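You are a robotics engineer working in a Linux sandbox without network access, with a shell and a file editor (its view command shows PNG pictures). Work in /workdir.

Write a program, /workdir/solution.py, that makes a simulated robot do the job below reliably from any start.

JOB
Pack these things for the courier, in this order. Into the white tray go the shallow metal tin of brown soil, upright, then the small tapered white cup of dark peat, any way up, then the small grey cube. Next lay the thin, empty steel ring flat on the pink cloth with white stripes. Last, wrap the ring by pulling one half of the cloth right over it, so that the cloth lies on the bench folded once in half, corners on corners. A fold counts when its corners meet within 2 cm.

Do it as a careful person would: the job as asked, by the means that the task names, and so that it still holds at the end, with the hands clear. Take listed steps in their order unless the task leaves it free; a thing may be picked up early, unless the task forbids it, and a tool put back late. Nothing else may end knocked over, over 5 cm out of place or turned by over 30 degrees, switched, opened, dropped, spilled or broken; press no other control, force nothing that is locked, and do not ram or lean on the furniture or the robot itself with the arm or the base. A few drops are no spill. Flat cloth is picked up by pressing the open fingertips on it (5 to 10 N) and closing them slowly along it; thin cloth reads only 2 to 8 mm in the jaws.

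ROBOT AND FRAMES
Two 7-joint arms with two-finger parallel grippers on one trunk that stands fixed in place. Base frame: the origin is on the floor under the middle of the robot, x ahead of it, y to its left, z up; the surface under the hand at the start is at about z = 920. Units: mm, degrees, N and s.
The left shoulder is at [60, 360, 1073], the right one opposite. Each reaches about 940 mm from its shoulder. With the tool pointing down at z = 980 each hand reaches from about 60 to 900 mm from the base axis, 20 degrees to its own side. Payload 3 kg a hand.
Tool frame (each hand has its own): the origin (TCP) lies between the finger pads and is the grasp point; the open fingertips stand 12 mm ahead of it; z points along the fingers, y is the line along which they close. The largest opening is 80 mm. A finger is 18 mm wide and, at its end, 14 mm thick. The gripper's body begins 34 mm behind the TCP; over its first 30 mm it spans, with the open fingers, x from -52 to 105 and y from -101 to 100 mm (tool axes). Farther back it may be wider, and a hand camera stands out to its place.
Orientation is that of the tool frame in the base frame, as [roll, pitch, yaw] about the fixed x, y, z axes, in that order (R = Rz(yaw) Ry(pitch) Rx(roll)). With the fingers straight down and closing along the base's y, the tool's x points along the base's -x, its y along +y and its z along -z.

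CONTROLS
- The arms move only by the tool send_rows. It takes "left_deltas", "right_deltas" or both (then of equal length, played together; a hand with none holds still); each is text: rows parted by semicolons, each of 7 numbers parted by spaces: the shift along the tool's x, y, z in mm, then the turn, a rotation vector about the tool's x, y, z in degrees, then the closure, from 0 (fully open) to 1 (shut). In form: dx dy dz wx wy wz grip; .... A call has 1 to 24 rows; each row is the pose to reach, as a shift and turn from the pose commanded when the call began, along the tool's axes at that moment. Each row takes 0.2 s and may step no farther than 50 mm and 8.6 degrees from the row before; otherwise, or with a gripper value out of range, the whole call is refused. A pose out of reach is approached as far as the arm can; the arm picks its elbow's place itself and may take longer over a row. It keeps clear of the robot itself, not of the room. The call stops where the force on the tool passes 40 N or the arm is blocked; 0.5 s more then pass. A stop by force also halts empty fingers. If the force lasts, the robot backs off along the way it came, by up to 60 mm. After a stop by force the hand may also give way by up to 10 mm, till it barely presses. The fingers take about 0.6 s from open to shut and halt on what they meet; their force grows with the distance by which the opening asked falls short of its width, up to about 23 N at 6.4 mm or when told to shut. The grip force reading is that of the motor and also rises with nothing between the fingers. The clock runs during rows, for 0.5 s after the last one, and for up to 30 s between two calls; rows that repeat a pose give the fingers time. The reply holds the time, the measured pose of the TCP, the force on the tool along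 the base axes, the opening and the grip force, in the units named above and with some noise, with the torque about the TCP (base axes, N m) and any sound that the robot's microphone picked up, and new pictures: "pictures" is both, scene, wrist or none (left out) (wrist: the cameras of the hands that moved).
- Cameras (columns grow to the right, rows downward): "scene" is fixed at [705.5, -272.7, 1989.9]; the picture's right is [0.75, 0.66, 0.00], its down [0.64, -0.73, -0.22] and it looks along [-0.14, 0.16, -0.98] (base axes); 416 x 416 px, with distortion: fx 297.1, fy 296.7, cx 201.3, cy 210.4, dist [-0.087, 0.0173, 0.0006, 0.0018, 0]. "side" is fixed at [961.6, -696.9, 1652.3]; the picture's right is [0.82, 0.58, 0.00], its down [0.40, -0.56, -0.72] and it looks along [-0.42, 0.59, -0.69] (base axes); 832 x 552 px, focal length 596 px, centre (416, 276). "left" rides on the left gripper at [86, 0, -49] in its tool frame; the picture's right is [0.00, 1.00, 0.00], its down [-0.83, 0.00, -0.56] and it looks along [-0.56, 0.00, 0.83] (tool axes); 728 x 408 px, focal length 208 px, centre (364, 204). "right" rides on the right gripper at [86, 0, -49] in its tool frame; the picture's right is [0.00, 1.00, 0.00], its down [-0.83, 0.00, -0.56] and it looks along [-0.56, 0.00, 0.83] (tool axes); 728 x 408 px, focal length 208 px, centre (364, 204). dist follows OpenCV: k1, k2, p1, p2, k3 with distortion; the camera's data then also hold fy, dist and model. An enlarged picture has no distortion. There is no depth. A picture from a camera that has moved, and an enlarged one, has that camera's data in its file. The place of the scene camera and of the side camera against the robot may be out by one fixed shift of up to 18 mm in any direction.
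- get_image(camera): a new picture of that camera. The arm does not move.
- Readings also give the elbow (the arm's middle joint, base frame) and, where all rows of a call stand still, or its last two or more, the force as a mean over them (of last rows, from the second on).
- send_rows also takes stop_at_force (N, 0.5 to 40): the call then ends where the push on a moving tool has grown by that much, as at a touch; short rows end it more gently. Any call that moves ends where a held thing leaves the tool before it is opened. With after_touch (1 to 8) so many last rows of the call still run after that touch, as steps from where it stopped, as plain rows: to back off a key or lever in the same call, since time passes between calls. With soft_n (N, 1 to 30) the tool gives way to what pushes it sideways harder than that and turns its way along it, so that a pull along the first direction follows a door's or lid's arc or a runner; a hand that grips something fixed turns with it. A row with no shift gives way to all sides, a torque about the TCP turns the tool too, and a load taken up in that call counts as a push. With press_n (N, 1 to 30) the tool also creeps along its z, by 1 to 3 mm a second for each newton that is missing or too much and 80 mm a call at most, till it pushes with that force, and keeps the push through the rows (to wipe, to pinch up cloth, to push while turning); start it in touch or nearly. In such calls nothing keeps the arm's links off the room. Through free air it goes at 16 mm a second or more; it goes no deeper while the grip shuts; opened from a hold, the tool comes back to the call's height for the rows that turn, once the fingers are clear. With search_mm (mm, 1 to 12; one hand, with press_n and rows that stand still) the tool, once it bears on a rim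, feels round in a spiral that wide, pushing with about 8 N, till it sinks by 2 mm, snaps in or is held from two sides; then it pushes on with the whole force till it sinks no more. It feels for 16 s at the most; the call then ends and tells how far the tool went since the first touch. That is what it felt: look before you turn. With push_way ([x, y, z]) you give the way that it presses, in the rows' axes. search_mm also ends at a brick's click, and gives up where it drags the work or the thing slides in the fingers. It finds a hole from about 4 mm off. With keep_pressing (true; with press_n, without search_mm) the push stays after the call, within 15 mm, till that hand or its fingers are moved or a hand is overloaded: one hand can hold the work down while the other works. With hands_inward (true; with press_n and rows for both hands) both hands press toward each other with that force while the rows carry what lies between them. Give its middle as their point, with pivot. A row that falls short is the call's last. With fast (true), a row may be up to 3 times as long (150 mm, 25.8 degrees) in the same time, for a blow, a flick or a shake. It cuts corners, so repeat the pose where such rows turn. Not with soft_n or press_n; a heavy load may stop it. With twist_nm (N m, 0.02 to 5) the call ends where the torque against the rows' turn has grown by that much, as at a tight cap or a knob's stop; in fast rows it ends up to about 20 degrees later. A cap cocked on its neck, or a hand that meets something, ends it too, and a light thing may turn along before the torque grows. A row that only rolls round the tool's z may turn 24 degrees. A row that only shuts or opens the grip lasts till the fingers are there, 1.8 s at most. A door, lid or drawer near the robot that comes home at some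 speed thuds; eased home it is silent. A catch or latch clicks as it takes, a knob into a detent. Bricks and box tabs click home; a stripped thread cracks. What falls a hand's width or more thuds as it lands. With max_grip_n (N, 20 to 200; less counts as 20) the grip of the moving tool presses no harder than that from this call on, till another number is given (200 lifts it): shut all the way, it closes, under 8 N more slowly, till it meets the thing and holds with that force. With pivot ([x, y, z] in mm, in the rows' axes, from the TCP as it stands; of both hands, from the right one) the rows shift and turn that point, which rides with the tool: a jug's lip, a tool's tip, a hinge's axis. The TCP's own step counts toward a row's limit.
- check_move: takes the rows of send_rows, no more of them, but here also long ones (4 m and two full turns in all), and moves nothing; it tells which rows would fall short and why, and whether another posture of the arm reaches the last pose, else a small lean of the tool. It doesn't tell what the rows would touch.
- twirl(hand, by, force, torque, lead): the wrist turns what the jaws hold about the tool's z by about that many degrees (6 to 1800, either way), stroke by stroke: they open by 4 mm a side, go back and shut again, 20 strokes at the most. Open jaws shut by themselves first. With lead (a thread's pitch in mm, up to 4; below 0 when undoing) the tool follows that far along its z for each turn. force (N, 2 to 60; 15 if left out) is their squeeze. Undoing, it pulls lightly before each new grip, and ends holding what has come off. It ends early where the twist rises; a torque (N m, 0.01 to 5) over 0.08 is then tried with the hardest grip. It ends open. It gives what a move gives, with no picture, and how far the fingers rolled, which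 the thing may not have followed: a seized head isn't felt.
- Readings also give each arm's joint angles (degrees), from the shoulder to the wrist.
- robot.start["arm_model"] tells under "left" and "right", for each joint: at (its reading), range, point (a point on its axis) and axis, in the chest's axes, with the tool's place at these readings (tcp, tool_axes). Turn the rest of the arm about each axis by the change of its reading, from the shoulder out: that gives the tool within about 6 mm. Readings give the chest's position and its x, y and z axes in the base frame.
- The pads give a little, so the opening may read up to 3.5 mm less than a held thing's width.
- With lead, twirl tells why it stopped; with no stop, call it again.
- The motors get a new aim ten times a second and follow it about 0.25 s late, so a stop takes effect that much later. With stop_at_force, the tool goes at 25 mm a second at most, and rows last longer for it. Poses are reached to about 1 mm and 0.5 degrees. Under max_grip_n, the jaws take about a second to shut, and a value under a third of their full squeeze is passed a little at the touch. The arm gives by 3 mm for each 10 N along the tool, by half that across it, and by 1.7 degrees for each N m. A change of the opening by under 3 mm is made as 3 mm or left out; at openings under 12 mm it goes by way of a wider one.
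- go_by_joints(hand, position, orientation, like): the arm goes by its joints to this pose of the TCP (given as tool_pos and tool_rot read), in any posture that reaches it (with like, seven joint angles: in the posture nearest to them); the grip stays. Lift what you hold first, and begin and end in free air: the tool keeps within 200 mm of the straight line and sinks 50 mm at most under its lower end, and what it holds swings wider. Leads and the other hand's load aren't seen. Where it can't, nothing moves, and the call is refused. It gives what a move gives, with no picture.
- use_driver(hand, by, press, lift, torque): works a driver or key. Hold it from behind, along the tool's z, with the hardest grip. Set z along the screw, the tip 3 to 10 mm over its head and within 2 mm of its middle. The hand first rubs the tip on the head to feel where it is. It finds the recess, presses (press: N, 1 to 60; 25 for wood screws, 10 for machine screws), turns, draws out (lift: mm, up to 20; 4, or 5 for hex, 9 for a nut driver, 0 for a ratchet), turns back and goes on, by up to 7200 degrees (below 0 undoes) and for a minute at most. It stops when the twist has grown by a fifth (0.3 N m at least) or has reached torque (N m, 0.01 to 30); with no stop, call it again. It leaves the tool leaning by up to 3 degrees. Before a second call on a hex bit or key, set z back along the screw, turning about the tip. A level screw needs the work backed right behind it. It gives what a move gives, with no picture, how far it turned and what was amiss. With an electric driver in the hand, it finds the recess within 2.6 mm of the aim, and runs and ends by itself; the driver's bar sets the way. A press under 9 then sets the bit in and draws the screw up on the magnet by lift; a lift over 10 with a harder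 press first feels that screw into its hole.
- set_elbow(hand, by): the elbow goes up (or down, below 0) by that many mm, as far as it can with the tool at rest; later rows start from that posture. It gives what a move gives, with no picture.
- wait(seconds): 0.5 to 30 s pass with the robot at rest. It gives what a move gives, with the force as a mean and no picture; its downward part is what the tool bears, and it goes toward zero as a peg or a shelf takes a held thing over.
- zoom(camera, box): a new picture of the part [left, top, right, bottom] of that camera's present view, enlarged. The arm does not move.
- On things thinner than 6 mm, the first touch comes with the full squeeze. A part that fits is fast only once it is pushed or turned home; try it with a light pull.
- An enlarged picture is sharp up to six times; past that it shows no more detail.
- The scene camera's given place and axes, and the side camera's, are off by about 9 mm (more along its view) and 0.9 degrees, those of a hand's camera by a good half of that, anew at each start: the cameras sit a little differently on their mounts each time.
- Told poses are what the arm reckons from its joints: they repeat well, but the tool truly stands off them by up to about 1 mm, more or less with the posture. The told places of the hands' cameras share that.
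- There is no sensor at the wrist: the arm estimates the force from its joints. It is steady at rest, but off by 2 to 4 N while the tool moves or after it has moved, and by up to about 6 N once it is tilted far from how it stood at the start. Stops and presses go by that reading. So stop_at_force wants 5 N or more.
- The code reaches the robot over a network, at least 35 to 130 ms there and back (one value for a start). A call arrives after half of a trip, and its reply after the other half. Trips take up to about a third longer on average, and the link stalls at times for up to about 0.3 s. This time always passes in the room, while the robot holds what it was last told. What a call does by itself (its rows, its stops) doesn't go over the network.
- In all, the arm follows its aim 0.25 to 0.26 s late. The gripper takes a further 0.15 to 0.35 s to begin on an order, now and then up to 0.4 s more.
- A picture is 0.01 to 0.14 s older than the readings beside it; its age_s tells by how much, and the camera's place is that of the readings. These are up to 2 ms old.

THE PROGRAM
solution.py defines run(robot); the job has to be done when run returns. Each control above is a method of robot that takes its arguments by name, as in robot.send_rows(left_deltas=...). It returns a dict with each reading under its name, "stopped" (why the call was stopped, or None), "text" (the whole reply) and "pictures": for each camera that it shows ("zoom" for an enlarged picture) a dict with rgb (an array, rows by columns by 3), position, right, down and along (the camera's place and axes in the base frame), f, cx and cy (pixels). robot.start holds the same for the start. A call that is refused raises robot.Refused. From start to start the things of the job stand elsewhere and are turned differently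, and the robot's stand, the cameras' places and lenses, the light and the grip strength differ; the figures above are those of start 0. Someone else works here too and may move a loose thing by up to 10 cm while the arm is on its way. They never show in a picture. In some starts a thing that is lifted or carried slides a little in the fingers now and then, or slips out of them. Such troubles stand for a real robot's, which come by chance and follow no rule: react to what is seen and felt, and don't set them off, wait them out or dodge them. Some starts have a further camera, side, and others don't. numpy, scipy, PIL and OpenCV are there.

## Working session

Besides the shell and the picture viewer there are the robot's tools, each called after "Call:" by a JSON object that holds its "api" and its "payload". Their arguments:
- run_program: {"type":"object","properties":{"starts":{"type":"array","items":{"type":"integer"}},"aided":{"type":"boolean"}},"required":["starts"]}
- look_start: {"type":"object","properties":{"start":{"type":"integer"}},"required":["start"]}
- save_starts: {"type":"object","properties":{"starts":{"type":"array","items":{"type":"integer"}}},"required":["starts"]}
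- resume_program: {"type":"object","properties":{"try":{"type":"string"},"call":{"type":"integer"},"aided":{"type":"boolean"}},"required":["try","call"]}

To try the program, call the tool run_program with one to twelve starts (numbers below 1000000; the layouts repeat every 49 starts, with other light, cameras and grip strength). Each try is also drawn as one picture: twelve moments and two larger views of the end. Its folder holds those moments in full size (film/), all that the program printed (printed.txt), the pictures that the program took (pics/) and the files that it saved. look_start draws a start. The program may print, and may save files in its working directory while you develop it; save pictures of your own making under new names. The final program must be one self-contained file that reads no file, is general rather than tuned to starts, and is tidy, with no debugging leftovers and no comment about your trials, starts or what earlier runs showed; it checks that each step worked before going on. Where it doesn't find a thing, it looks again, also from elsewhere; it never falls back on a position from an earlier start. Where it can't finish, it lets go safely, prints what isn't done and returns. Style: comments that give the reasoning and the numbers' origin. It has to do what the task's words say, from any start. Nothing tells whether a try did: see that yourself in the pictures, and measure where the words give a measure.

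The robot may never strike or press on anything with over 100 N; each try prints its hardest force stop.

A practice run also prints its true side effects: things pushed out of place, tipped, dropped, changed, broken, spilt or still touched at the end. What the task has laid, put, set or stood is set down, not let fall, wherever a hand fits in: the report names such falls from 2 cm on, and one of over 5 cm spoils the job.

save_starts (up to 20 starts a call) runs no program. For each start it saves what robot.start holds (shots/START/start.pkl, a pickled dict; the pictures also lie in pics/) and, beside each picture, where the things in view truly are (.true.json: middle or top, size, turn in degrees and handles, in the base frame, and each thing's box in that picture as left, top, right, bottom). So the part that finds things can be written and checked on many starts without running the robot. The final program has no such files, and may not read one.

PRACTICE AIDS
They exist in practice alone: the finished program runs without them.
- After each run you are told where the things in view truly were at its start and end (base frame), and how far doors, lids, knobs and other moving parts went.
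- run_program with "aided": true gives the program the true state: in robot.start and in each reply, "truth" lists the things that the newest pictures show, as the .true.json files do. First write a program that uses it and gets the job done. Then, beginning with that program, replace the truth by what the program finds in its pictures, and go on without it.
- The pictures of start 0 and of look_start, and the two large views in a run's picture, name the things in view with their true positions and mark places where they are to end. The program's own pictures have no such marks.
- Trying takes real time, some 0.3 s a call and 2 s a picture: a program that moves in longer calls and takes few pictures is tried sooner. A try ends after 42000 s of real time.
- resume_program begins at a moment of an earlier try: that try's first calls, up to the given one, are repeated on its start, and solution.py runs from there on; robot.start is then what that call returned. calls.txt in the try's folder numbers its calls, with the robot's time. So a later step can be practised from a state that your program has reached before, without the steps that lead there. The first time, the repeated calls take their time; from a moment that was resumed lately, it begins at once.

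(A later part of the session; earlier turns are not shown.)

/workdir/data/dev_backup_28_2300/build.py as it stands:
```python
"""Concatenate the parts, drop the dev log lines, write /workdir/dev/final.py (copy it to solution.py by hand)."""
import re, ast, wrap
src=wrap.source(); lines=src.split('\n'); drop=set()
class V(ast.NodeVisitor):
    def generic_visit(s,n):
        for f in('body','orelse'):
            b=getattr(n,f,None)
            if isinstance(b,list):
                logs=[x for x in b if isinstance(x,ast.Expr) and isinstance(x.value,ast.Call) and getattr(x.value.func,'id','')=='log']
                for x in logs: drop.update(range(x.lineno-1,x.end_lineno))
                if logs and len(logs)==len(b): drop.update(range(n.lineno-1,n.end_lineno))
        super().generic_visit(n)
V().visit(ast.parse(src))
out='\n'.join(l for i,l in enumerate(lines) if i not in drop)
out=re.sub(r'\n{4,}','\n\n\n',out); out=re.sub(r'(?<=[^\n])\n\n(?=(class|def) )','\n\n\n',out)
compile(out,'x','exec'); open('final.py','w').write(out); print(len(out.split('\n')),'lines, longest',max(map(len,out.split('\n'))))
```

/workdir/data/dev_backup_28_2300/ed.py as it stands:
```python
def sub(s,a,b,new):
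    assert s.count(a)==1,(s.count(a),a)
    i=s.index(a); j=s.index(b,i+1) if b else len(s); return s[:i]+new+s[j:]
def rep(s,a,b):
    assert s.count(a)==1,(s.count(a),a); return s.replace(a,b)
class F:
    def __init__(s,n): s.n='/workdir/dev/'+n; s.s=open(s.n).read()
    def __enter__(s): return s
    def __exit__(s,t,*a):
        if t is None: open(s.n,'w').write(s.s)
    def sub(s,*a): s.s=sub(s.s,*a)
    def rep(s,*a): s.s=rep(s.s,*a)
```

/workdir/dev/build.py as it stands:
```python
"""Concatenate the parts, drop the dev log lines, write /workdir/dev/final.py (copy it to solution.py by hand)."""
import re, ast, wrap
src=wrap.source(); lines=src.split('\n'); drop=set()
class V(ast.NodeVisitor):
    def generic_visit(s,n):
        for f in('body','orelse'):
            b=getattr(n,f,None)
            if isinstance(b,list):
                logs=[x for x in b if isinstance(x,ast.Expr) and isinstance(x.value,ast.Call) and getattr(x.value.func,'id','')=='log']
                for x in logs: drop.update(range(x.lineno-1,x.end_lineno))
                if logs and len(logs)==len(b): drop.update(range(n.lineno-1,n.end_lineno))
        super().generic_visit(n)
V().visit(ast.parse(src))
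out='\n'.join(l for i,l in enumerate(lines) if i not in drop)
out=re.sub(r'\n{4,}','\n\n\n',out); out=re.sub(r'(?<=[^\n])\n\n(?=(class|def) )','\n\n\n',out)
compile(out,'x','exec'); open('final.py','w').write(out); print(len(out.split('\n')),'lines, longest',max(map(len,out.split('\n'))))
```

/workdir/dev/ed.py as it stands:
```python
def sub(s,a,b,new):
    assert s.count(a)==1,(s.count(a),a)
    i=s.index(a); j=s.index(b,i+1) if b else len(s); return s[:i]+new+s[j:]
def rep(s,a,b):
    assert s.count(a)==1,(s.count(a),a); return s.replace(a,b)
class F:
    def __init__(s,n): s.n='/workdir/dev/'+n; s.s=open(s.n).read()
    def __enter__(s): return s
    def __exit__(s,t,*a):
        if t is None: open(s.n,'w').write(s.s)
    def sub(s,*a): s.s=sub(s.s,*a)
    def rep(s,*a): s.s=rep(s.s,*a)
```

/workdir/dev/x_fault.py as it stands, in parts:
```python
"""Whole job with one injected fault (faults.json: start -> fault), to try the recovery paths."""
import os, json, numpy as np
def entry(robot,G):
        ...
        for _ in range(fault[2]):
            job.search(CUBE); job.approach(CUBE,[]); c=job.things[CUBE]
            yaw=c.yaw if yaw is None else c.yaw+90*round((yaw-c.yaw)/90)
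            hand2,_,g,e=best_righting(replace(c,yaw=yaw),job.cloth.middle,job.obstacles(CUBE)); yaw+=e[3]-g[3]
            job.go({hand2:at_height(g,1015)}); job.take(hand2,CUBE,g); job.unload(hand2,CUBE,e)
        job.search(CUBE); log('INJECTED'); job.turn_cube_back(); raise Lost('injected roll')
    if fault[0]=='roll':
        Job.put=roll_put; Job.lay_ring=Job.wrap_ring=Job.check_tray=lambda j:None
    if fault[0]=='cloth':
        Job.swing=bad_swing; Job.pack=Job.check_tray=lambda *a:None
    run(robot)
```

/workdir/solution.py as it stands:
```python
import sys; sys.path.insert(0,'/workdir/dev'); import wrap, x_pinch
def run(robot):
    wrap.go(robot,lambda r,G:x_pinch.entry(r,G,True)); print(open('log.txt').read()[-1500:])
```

Call:
{"api": "resume_program", "payload": {"try": "049_start898", "call": 104}}

```text
start 898: the program ran to its end; ended at 166 s after 3 calls; force stops 0; side effects: bench cloth is still touched; picture: runs/053_start898/film.png
truly, at the start (base frame, mm): wet soil tin middle [704.0, 205.0, 934.0], turned 40.0 degrees; sample tray middle [715.0, 12.0, 935.0], turned -47.0 degrees; peat crucible middle [579.0, 120.0, 940.0], turned 12.0 degrees; test mortar cube middle [705.0, 374.0, 945.0], turned -64.0 degrees; specimen ring middle [677.0, -226.0, 930.0], turned -21.0 degrees; dish cloth middle [452.0, -129.0, 921.0], its own corners [[455.0, 93.0, 921.0], [239.0, -119.0, 921.0], [448.0, -340.0, 921.0], [664.0, -127.0, 921.0]], 100% lying open; island right side top [566.0, -141.0, 920.0], turned -135.0 degrees; rubber stamp middle [750.0, -424.0, 959.0], turned -45.0 degrees; red clay sample bag middle [920.0, -170.0, 929.0]; rubber bung middle [872.0, -37.0, 934.0], turned -135.0 degrees; index card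 middle [820.0, -552.0, 921.0], turned -45.0 degrees
truly, at the end (base frame, mm): wet soil tin middle [689.0, -9.0, 938.0], turned 35.0 degrees; sample tray middle [715.0, 12.0, 935.0], turned -47.0 degrees; peat crucible middle [720.0, 49.0, 944.0], turned 86.0 degrees; test mortar cube middle [763.0, -7.0, 949.0], turned -34.0 degrees; specimen ring middle [430.0, -96.0, 931.0], turned -22.0 degrees; dish cloth middle [446.0, -104.0, 938.0], its own corners [[468.0, 90.0, 921.0], [247.0, -118.0, 921.0], [495.0, -257.0, 921.0], [572.0, -32.0, 1022.0]], 70% lying open; island right side top [566.0, -141.0, 920.0], turned -135.0 degrees; rubber bung middle [872.0, -37.0, 934.0], turned -135.0 degrees; red clay sample bag middle [920.0, -170.0, 929.0]; rubber stamp middle [750.0, -424.0, 959.0], turned -45.0 degrees; core cabinet left drawer middle [461.0, -149.0, 613.0], slid to 0.0 (shut 0.0, open 360.0)
truly, parts that move: core cabinet left drawer slides from 0 (shut) to 360 (open) mm: 0 at the start, 0 to 0 on the way, 0 at the end; core cabinet right drawer slides from 0 (shut) to 360 (open) mm: 0 at the start, 0 to 0 on the way, 0 at the end
ok
VARIANT 0
after wait [3.1, 4.1] [0.3, 0.1]
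    #2 t163.2 rows 4 l [ 632.2 -139.8  934.6] F[-0.  0.  7.] w2.2 g20 r [ 459.2 -304.5  934. ] F[ 0. -2.  7.] w0.0 g15 
before swing [2.2, 0.0] [19.9, 15.4]
    #3 t165.6 rows 9 l [ 543.8  -46.7 1041.2] F[ 0.  2. -0.] w2.2 g20 r [ 368.9 -215.9 1042.5] F[ 1.  0. -0.] w0.0 g15 
top [2.2, 0.0]
widths [2.2, 0.0]
wall 49.18 cpu 0.61
```

```bash
cd /workdir; cd dev; PYTHONPATH=. python - <<'E'
from ed import F
import json
with F('x_fault.py') as f:
    f.rep('''    if fault[0]=='cloth':''','''    if fault[0]=='miss':
        holds=Job.holds_cloth; pull=Job.pull_over; left=[fault[1]]
        def bad_pull(job):
            Job.holds_cloth=(lambda j:False) if left[0]>0 else holds; left[0]-=1
            return pull(job)
        Job.pull_over=bad_pull; Job.pack=Job.check_tray=lambda *a:None
    if fault[0]=='cloth':''')
json.dump({str(s):['miss',n] for s,n in [(65,1),(60,1),(84,1),(49,1),(52,1),(57,1),(66,1),(76,1),(61,2),(58,2)]},open('faults.json','w'))
E
cp ../data/fault_solution.py ../solution.py; cat ../solution.py; cat rep.py
```

```text
import sys; sys.path.insert(0,'/workdir/dev'); import wrap, x_fault
def run(robot): wrap.go(robot, x_fault.entry)
"""Short report on a batch: python rep.py 018"""
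import sys,glob,pickle,shutil,numpy as np,os
np.set_printoptions(precision=0,suppress=True,linewidth=200)
for d in sorted(glob.glob('/workdir/runs/%s_*'%sys.argv[1])):
    s=int(d.split('start')[1]); L=open(d+'/log.txt').read().split('\n')
    print('==',s,'(layout %d)'%(s%49),'done',sum(l.startswith('Done') for l in L),'calls',max([0]+[int(l.split()[0][1:]) for l in L if l.startswith('    #')]),[l for l in L if l.startswith('wall')])
    for l in L:
        if l.startswith(('Trying','Not done','Traceback','insets','  over','widths','short','cloth found')) or 'Error' in l or ('stopped' in l and 'force on the tool changed' not in l and 'left the tool' not in l) or 'out of reach' in l:
            if l.startswith('short') and float(l.split()[1])<3: continue
            if l.startswith('widths') and min(eval(l[7:]))>1.4: continue
            print('   ',l.replace('np.float64','')[:170])
    print('    checks failed',sum('check' in l and 'fall short' in l for l in L))
    if os.path.exists(d+'/calls.pkl'):
        shutil.copy(d+'/calls.pkl','/workdir/data/runs/%s_%d.pkl'%(sys.argv[1],s))
        C=pickle.load(open(d+'/calls.pkl','rb')); K=[t['own_corners'] for c in C for t in c[2].get('truth',[]) if 'own_corners' in t]
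        if K:
            K=np.array(K[-1]); P=min([[(0,1),(2,3)],[(0,2),(1,3)],[(0,3),(1,2)]],key=lambda p:sum(np.linalg.norm(K[a]-K[b]) for a,b in p))
            print('    TRUE MISS',[(K[a]-K[b],round(np.linalg.norm(K[a]-K[b]),1)) for a,b in P].__repr__().replace('array','').replace('np.float64',''))
```

Call:
{"api": "run_program", "payload": {"starts": [65,60,84,49,52,57,66,76,61,58], "aided": true}}

```text
start 65: the program ran to its end; ended at 108 s after 68 calls; force stops 0; side effects: none; picture: runs/054_start65/film.png
truly, at the start (base frame, mm): wet soil tin middle [704.0, 205.0, 934.0], turned 40.0 degrees; sample tray middle [715.0, 12.0, 935.0], turned -47.0 degrees; peat crucible middle [579.0, 120.0, 940.0], turned 12.0 degrees; test mortar cube middle [705.0, 374.0, 945.0], turned -64.0 degrees; specimen ring middle [677.0, -226.0, 930.0], turned -21.0 degrees; dish cloth middle [452.0, -129.0, 921.0], its own corners [[455.0, 94.0, 921.0], [239.0, -119.0, 921.0], [448.0, -339.0, 921.0], [664.0, -127.0, 921.0]], 100% lying open; island right side top [566.0, -141.0, 920.0], turned -135.0 degrees; rubber stamp middle [750.0, -424.0, 959.0], turned -45.0 degrees
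truly, at the end (base frame, mm): wet soil tin middle [704.0, 205.0, 934.0], turned 40.0 degrees; sample tray middle [715.0, 12.0, 935.0], turned -47.0 degrees; peat crucible middle [579.0, 120.0, 940.0], turned 12.0 degrees; test mortar cube middle [705.0, 374.0, 945.0], turned -64.0 degrees; specimen ring middle [436.0, -105.0, 931.0], turned -18.0 degrees; dish cloth middle [411.0, -83.0, 925.0], its own corners [[471.0, 80.0, 921.0], [254.0, -132.0, 921.0], [255.0, -130.0, 928.0], [476.0, 71.0, 924.0]], 50% lying open; island right side top [566.0, -141.0, 920.0], turned -135.0 degrees; rubber bung middle [872.0, -37.0, 934.0], turned -135.0 degrees
truly, parts that move: core cabinet left drawer slides from 0 (shut) to 360 (open) mm: 0 at the start, 0 to 0 on the way, 0 at the end; core cabinet right drawer slides from 0 (shut) to 360 (open) mm: 0 at the start, 0 to 0 on the way, 0 at the end
ok Done: finding the things.
 Done: the tin into the tray.
 Done: the cup into the tray.
 Done: the cube into the tray.
 Done: the ring onto the cloth.
 Trying again: a hand lost the cloth.
 Done: the fold over the ring.
 Done: the last look at the tray.

start 60: the program ran to its end; ended at 96 s after 68 calls; force stops 0; side effects: none; picture: runs/054_start60/film.png
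truly, at the start (base frame, mm): wet soil tin middle [756.0, 366.0, 934.0], turned 118.0 degrees; sample tray middle [817.0, 63.0, 935.0], turned 135.0 degrees; peat crucible middle [583.0, 92.0, 940.0], turned -159.0 degrees; test mortar cube middle [713.0, 268.0, 945.0], turned 0.0 degrees; specimen ring middle [836.0, -189.0, 930.0], turned -169.0 degrees; dish cloth middle [523.0, -129.0, 921.0], its own corners [[525.0, 94.0, 921.0], [310.0, -119.0, 921.0], [519.0, -339.0, 921.0], [734.0, -127.0, 921.0]], 100% lying open; island right side top [636.0, -141.0, 920.0], turned -135.0 degrees
truly, at the end (base frame, mm): wet soil tin middle [756.0, 366.0, 934.0], turned 118.0 degrees; sample tray middle [817.0, 63.0, 935.0], turned 135.0 degrees; peat crucible middle [588.0, 97.0, 940.0], turned -160.0 degrees; test mortar cube middle [713.0, 268.0, 945.0], turned 0.0 degrees; specimen ring middle [506.0, -144.0, 931.0], turned -167.0 degrees; dish cloth middle [486.0, -169.0, 925.0], its own corners [[324.0, -109.0, 929.0], [327.0, -110.0, 921.0], [540.0, -326.0, 921.0], [535.0, -321.0, 925.0]], 51% lying open; island right side top [636.0, -141.0, 920.0], turned -135.0 degrees; rubber stamp middle [820.0, -424.0, 959.0], turned -45.0 degrees
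truly, parts that move: core cabinet left drawer slides from 0 (shut) to 360 (open) mm: 0 at the start, 0 to 0 on the way, 0 at the end
ok Done: finding the things.
 Done: the tin into the tray.
 Done: the cup into the tray.
 Done: the cube into the tray.
 Done: the ring onto the cloth.
 Trying again: a hand lost the cloth.
 Done: the fold over the ring.
 Done: the last look at the tray.

start 84: the program ran to its end; ended at 101 s after 68 calls; force stops 0; side effects: none; picture: runs/054_start84/film.png
truly, at the start (base frame, mm): wet soil tin middle [624.0, 247.0, 934.0], turned 125.0 degrees; sample tray middle [731.0, 112.0, 935.0], turned -143.0 degrees; peat crucible middle [561.0, 177.0, 940.0], turned 179.0 degrees; test mortar cube middle [724.0, 321.0, 945.0], turned 85.0 degrees; specimen ring middle [713.0, -243.0, 930.0], turned -10.0 degrees; dish cloth middle [523.0, -58.0, 921.0], its own corners [[525.0, 164.0, 921.0], [310.0, -48.0, 921.0], [519.0, -269.0, 921.0], [734.0, -57.0, 921.0]], 100% lying open; island right side top [636.0, -71.0, 920.0], turned -135.0 degrees; rubber stamp middle [820.0, -354.0, 959.0], turned -45.0 degrees
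truly, at the end (base frame, mm): wet soil tin middle [624.0, 247.0, 934.0], turned 125.0 degrees; sample tray middle [731.0, 112.0, 935.0], turned -143.0 degrees; peat crucible middle [561.0, 177.0, 940.0], turned 179.0 degrees; test mortar cube middle [724.0, 321.0, 945.0], turned 85.0 degrees; specimen ring middle [506.0, -33.0, 931.0], turned -10.0 degrees; dish cloth middle [480.0, -12.0, 925.0], its own corners [[541.0, 150.0, 921.0], [324.0, -61.0, 921.0], [322.0, -57.0, 928.0], [544.0, 142.0, 925.0]], 50% lying open; island right side top [636.0, -71.0, 920.0], turned -135.0 degrees; rubber bung middle [887.0, 52.0, 934.0], turned -135.0 degrees
truly, parts that move: core cabinet left drawer slides from 0 (shut) to 360 (open) mm: 0 at the start, 0 to 0 on the way, 0 at the end; core cabinet right drawer slides from 0 (shut) to 360 (open) mm: 0 at the start, 0 to 0 on the way, 0 at the end
ok Done: finding the things.
 Done: the tin into the tray.
 Done: the cup into the tray.
 Done: the cube into the tray.
 Done: the ring onto the cloth.
 Trying again: a hand lost the cloth.
 Done: the fold over the ring.
 Done: the last look at the tray.

start 49: the program ran to its end; ended at 98 s after 68 calls; force stops 0; side effects: none; picture: runs/054_start49/film.png
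truly, at the start (base frame, mm): wet soil tin middle [763.0, 356.0, 934.0], turned -86.0 degrees; sample tray middle [783.0, 69.0, 935.0], turned 133.0 degrees; peat crucible middle [462.0, 81.0, 940.0], turned 17.0 degrees; test mortar cube middle [701.0, 192.0, 945.0], turned 165.0 degrees; specimen ring middle [659.0, -435.0, 930.0], turned -85.0 degrees; dish cloth middle [523.0, -129.0, 921.0], its own corners [[525.0, 94.0, 921.0], [310.0, -119.0, 921.0], [519.0, -339.0, 921.0], [734.0, -127.0, 921.0]], 100% lying open; island right side top [636.0, -141.0, 920.0], turned -135.0 degrees
truly, at the end (base frame, mm): wet soil tin middle [763.0, 356.0, 934.0], turned -86.0 degrees; sample tray middle [783.0, 69.0, 935.0], turned 133.0 degrees; peat crucible middle [462.0, 81.0, 940.0], turned 17.0 degrees; test mortar cube middle [701.0, 192.0, 945.0], turned 165.0 degrees; specimen ring middle [508.0, -142.0, 931.0], turned -82.0 degrees; dish cloth middle [488.0, -165.0, 925.0], its own corners [[328.0, -104.0, 928.0], [327.0, -105.0, 921.0], [537.0, -324.0, 921.0], [536.0, -315.0, 925.0]], 52% lying open; island right side top [636.0, -141.0, 920.0], turned -135.0 degrees; rubber stamp middle [820.0, -424.0, 959.0], turned -45.0 degrees; rubber bung middle [920.0, -15.0, 934.0], turned -135.0 degrees
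truly, parts that move: core cabinet left drawer slides from 0 (shut) to 360 (open) mm: 0 at the start, 0 to 0 on the way, 0 at the end
ok Done: finding the things.
 Done: the tin into the tray.
 Done: the cup into the tray.
 Done: the cube into the tray.
 Done: the ring onto the cloth.
 Trying again: a hand lost the cloth.
 Done: the fold over the ring.
 Done: the last look at the tray.

start 52: the program ran to its end; ended at 101 s after 68 calls; force stops 0; side effects: none; picture: runs/054_start52/film.png
truly, at the start (base frame, mm): wet soil tin middle [355.0, 73.0, 934.0], turned 78.0 degrees; sample tray middle [579.0, 181.0, 935.0], turned -177.0 degrees; peat crucible middle [333.0, 209.0, 940.0], turned 0.0 degrees; test mortar cube middle [488.0, 39.0, 945.0], turned -164.0 degrees; specimen ring middle [711.0, -220.0, 930.0], turned -102.0 degrees; dish cloth middle [511.0, -171.0, 921.0], its own corners [[355.0, -12.0, 921.0], [353.0, -315.0, 921.0], [657.0, -323.0, 921.0], [659.0, -21.0, 921.0]], 100% lying open; island right side top [600.0, -100.0, 920.0], turned -90.0 degrees; rubber bung middle [740.0, 190.0, 934.0], turned -90.0 degrees
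truly, at the end (base frame, mm): wet soil tin middle [355.0, 73.0, 934.0], turned 78.0 degrees; sample tray middle [579.0, 181.0, 935.0], turned -177.0 degrees; peat crucible middle [333.0, 209.0, 940.0], turned 0.0 degrees; test mortar cube middle [488.0, 39.0, 945.0], turned -164.0 degrees; specimen ring middle [533.0, -168.0, 931.0], turned -102.0 degrees; dish cloth middle [565.0, -172.0, 925.0], its own corners [[639.0, -21.0, 930.0], [635.0, -317.0, 923.0], [637.0, -321.0, 921.0], [639.0, -20.0, 921.0]], 52% lying open; island right side top [600.0, -100.0, 920.0], turned -90.0 degrees; rubber bung middle [740.0, 190.0, 934.0], turned -90.0 degrees; red clay sample bag middle [870.0, 130.0, 929.0]; rubber stamp middle [930.0, -170.0, 959.0], turned 0.0 degrees
truly, parts that move: core cabinet left drawer slides from 0 (shut) to 360 (open) mm: 0 at the start, 0 to 0 on the way, 0 at the end; core cabinet right drawer slides from 0 (shut) to 360 (open) mm: 0 at the start, 0 to 0 on the way, 0 at the end
ok Done: finding the things.
 Done: the tin into the tray.
 Done: the cup into the tray.
 Done: the cube into the tray.
 Done: the ring onto the cloth.
 Trying again: a hand lost the cloth.
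 Done: the fold over the ring.
 Done: the last look at the tray.

start 57: the program ran to its end; ended at 90 s after 70 calls; force stops 0; side effects: none; picture: runs/054_start57/film.png
truly, at the start (base frame, mm): wet soil tin middle [427.0, 231.0, 934.0], turned 33.0 degrees; sample tray middle [604.0, 269.0, 935.0], turned 176.0 degrees; peat crucible middle [442.0, 126.0, 940.0], turned -147.0 degrees; test mortar cube middle [399.0, 320.0, 945.0], turned -71.0 degrees; specimen ring middle [762.0, 41.0, 930.0], turned -120.0 degrees; dish cloth middle [561.0, -71.0, 921.0], its own corners [[405.0, 88.0, 921.0], [403.0, -215.0, 921.0], [707.0, -223.0, 921.0], [709.0, 79.0, 921.0]], 100% lying open; island right side top [650.0, 0.0, 920.0], turned -90.0 degrees; rubber bung middle [740.0, 264.0, 934.0], turned -90.0 degrees
truly, at the end (base frame, mm): wet soil tin middle [427.0, 231.0, 934.0], turned 33.0 degrees; sample tray middle [604.0, 269.0, 935.0], turned 176.0 degrees; peat crucible middle [442.0, 126.0, 940.0], turned -147.0 degrees; test mortar cube middle [399.0, 320.0, 945.0], turned -71.0 degrees; specimen ring middle [531.0, -68.0, 931.0], turned -120.0 degrees; dish cloth middle [497.0, -72.0, 925.0], its own corners [[424.0, 84.0, 921.0], [425.0, -218.0, 921.0], [421.0, -219.0, 927.0], [429.0, 79.0, 924.0]], 51% lying open; island right side top [650.0, 0.0, 920.0], turned -90.0 degrees; rubber bung middle [740.0, 264.0, 934.0], turned -90.0 degrees
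truly, parts that move: core cabinet right drawer slides from 0 (shut) to 360 (open) mm: 0 at the start, 0 to 0 on the way, 0 at the end; core cabinet left drawer slides from 0 (shut) to 360 (open) mm: 0 at the start, 0 to 0 on the way, 0 at the end
ok Done: finding the things.
 Done: the tin into the tray.
 Done: the cup into the tray.
 Done: the cube into the tray.
 Done: the ring onto the cloth.
 Trying again: a hand lost the cloth.
 Done: the fold over the ring.
 Done: the last look at the tray.

start 66: the program ran to its end; ended at 87 s after 68 calls; force stops 0; side effects: none; picture: runs/054_start66/film.png
truly, at the start (base frame, mm): wet soil tin middle [333.0, 207.0, 934.0], turned 46.0 degrees; sample tray middle [570.0, 180.0, 935.0], turned -90.0 degrees; peat crucible middle [420.0, 98.0, 940.0], turned -136.0 degrees; test mortar cube middle [320.0, 101.0, 945.0], turned -54.0 degrees; specimen ring middle [816.0, -229.0, 930.0], turned 143.0 degrees; dish cloth middle [511.0, -121.0, 921.0], its own corners [[355.0, 37.0, 921.0], [353.0, -265.0, 921.0], [657.0, -274.0, 921.0], [659.0, 29.0, 921.0]], 100% lying open; island right side top [600.0, -50.0, 920.0], turned -90.0 degrees; rubber bung middle [730.0, 240.0, 934.0], turned -90.0 degrees; rubber stamp middle [930.0, -120.0, 959.0], turned 0.0 degrees; red clay sample bag middle [870.0, 180.0, 929.0]
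truly, at the end (base frame, mm): wet soil tin middle [333.0, 207.0, 934.0], turned 46.0 degrees; sample tray middle [570.0, 180.0, 935.0], turned -90.0 degrees; peat crucible middle [420.0, 98.0, 940.0], turned -136.0 degrees; test mortar cube middle [320.0, 101.0, 945.0], turned -54.0 degrees; specimen ring middle [480.0, -116.0, 931.0], turned 142.0 degrees; dish cloth middle [447.0, -117.0, 925.0], its own corners [[378.0, 40.0, 921.0], [371.0, -262.0, 921.0], [364.0, -259.0, 927.0], [386.0, 38.0, 925.0]], 51% lying open; island right side top [600.0, -50.0, 920.0], turned -90.0 degrees; rubber bung middle [730.0, 240.0, 934.0], turned -90.0 degrees
truly, parts that move: core cabinet left drawer slides from 0 (shut) to 360 (open) mm: 0 at the start, 0 to 0 on the way, 0 at the end; core cabinet right drawer slides from 0 (shut) to 360 (open) mm: 0 at the start, 0 to 0 on the way, 0 at the end
ok Done: finding the things.
 Done: the tin into the tray.
 Done: the cup into the tray.
 Done: the cube into the tray.
 Done: the ring onto the cloth.
 Trying again: a hand lost the cloth.
 Done: the fold over the ring.
 Done: the last look at the tray.

start 76: the program ran to its end; ended at 103 s after 68 calls; force stops 0; side effects: none; picture: runs/054_start76/film.png
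truly, at the start (base frame, mm): wet soil tin middle [442.0, 91.0, 934.0], turned -74.0 degrees; sample tray middle [580.0, 63.0, 935.0], turned -90.0 degrees; peat crucible middle [365.0, -13.0, 940.0], turned 75.0 degrees; test mortar cube middle [375.0, 398.0, 945.0], turned 72.0 degrees; specimen ring middle [726.0, 0.0, 930.0], turned -89.0 degrees; dish cloth middle [561.0, -221.0, 921.0], its own corners [[405.0, -63.0, 921.0], [403.0, -365.0, 921.0], [707.0, -374.0, 921.0], [709.0, -71.0, 921.0]], 100% lying open; island right side top [650.0, -150.0, 920.0], turned -90.0 degrees; rubber bung middle [740.0, 123.0, 934.0], turned -90.0 degrees
truly, at the end (base frame, mm): wet soil tin middle [442.0, 91.0, 934.0], turned -74.0 degrees; sample tray middle [580.0, 63.0, 935.0], turned -90.0 degrees; peat crucible middle [365.0, -13.0, 940.0], turned 75.0 degrees; test mortar cube middle [375.0, 398.0, 945.0], turned 72.0 degrees; specimen ring middle [531.0, -219.0, 931.0], turned -88.0 degrees; dish cloth middle [499.0, -220.0, 925.0], its own corners [[427.0, -62.0, 921.0], [423.0, -364.0, 921.0], [420.0, -363.0, 927.0], [436.0, -66.0, 925.0]], 50% lying open; island right side top [650.0, -150.0, 920.0], turned -90.0 degrees; rubber bung middle [740.0, 123.0, 934.0], turned -90.0 degrees
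truly, parts that move: core cabinet left drawer slides from 0 (shut) to 360 (open) mm: 0 at the start, 0 to 0 on the way, 0 at the end; core cabinet right drawer slides from 0 (shut) to 360 (open) mm: 0 at the start, 0 to 0 on the way, 0 at the end
ok Done: finding the things.
 Done: the tin into the tray.
 Done: the cup into the tray.
 Done: the cube into the tray.
 Done: the ring onto the cloth.
 Trying again: a hand lost the cloth.
 Done: the fold over the ring.
 Done: the last look at the tray.

start 61: the program ran to its end; ended at 115 s after 87 calls; force stops 0; side effects: none; picture: runs/054_start61/film.png
truly, at the start (base frame, mm): wet soil tin middle [581.0, 191.0, 934.0], turned 154.0 degrees; sample tray middle [760.0, 75.0, 935.0], turned 135.0 degrees; peat crucible middle [496.0, 105.0, 940.0], turned 100.0 degrees; test mortar cube middle [662.0, 325.0, 945.0], turned -38.0 degrees; specimen ring middle [545.0, -333.0, 930.0], turned -16.0 degrees; dish cloth middle [452.0, -129.0, 921.0], its own corners [[455.0, 94.0, 921.0], [239.0, -119.0, 921.0], [448.0, -339.0, 921.0], [664.0, -127.0, 921.0]], 100% lying open; island right side top [566.0, -141.0, 920.0], turned -135.0 degrees; rubber stamp middle [750.0, -424.0, 959.0], turned -45.0 degrees; red clay sample bag middle [920.0, -170.0, 929.0]; rubber bung middle [851.0, -16.0, 934.0], turned -135.0 degrees; index card middle [820.0, -551.0, 921.0], turned -45.0 degrees
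truly, at the end (base frame, mm): wet soil tin middle [581.0, 191.0, 934.0], turned 154.0 degrees; sample tray middle [760.0, 75.0, 935.0], turned 135.0 degrees; peat crucible middle [496.0, 105.0, 940.0], turned 100.0 degrees; test mortar cube middle [662.0, 325.0, 945.0], turned -38.0 degrees; specimen ring middle [440.0, -107.0, 931.0], turned -18.0 degrees; dish cloth middle [416.0, -83.0, 925.0], its own corners [[481.0, 77.0, 921.0], [259.0, -129.0, 921.0], [259.0, -126.0, 926.0], [484.0, 69.0, 925.0]], 50% lying open; island right side top [566.0, -141.0, 920.0], turned -135.0 degrees; rubber bung middle [851.0, -16.0, 934.0], turned -135.0 degrees
truly, parts that move: core cabinet left drawer slides from 0 (shut) to 360 (open) mm: 0 at the start, 0 to 0 on the way, 0 at the end; core cabinet right drawer slides from 0 (shut) to 360 (open) mm: 0 at the start, 0 to 0 on the way, 0 at the end
ok Done: finding the things.
 Done: the tin into the tray.
 Done: the cup into the tray.
 Done: the cube into the tray.
 Done: the ring onto the cloth.
 Trying again: a hand lost the cloth.
 Trying again: a hand lost the cloth.
 Done: the fold over the ring.
 Done: the last look at the tray.

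start 58: the program ran to its end; ended at 127 s after 87 calls; force stops 0; side effects: none; picture: runs/054_start58/film.png
truly, at the start (base frame, mm): wet soil tin middle [386.0, 245.0, 934.0], turned 63.0 degrees; sample tray middle [632.0, 190.0, 935.0], turned 171.0 degrees; peat crucible middle [381.0, 94.0, 940.0], turned -166.0 degrees; test mortar cube middle [486.0, 290.0, 945.0], turned -90.0 degrees; specimen ring middle [873.0, -73.0, 930.0], turned 34.0 degrees; dish cloth middle [561.0, -121.0, 921.0], its own corners [[405.0, 38.0, 921.0], [403.0, -265.0, 921.0], [707.0, -273.0, 921.0], [709.0, 29.0, 921.0]], 100% lying open; island right side top [650.0, -50.0, 920.0], turned -90.0 degrees; rubber bung middle [789.0, 240.0, 934.0], turned -90.0 degrees; rubber stamp middle [980.0, -120.0, 959.0], turned 0.0 degrees
truly, at the end (base frame, mm): wet soil tin middle [386.0, 245.0, 934.0], turned 63.0 degrees; sample tray middle [632.0, 190.0, 935.0], turned 171.0 degrees; peat crucible middle [381.0, 94.0, 940.0], turned -166.0 degrees; test mortar cube middle [486.0, 290.0, 945.0], turned -90.0 degrees; specimen ring middle [539.0, -118.0, 931.0], turned 32.0 degrees; dish cloth middle [506.0, -120.0, 925.0], its own corners [[432.0, 37.0, 921.0], [431.0, -266.0, 921.0], [430.0, -266.0, 927.0], [440.0, 34.0, 925.0]], 51% lying open; island right side top [650.0, -50.0, 920.0], turned -90.0 degrees; rubber bung middle [789.0, 240.0, 934.0], turned -90.0 degrees
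truly, parts that move: core cabinet left drawer slides from 0 (shut) to 360 (open) mm: 0 at the start, 0 to 0 on the way, 0 at the end; core cabinet right drawer slides from 0 (shut) to 360 (open) mm: 0 at the start, 0 to 0 on the way, 0 at the end
ok Done: finding the things.
 Done: the tin into the tray.
 Done: the cup into the tray.
 Done: the cube into the tray.
 Done: the ring onto the cloth.
 Trying again: a hand lost the cloth.
 Trying again: a hand lost the cloth.
 Done: the fold over the ring.
 Done: the last look at the tray.
```

```bash
cd /workdir/dev; python build.py; cp final.py ../solution.py; cp final.py ../data/final055.py; diff ../data/final049.py final.py
```

```text
1965 lines, longest 120
1742c1742,1743
<                 slipped = self.rig.load[hand] is not None and self.rig.width(hand) < kind.half[1]
---
>                 lifted = self.rig.load[hand] is not None
>                 slipped = lifted and self.rig.width(hand) < kind.half[1]
1747c1748
<                 if slipped and kind is CUBE and self.way is None:  # later the cloth isn't free for it
---
>                 if lifted and kind is CUBE and self.way is None:  # later the cloth isn't free for it
1837,1838c1838,1848
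<         self.rig.play({hand: np.array([opened(self.rig.pose[hand], opening) for opening in openings])
<                        for hand in HANDS}, press_n=force)
---
>         return self.rig.play({hand: np.array([opened(self.rig.pose[hand], opening) for opening in openings])
>                               for hand in HANDS}, press_n=force)
> 
>     def pinch(self, opening):
>         """Press the open fingertips on the cloth and shut them slowly along it."""
>         self.press([opening] * 5, 7)
>         openings = [*np.linspace(opening, 0, 9)[1:], 0]
>         for _ in range(3):  # a call that is cut short leaves the jaws ajar, and their width then tells nothing
>             if not self.press(openings, 7):
>                 return
>             openings = [0] * 4
1870,1871c1880
<         self.press([fold.OPENING] * 5, 7)
<         self.press([*np.linspace(fold.OPENING, 0, 9)[1:], 0], 7)
---
>         self.pinch(fold.OPENING)
```

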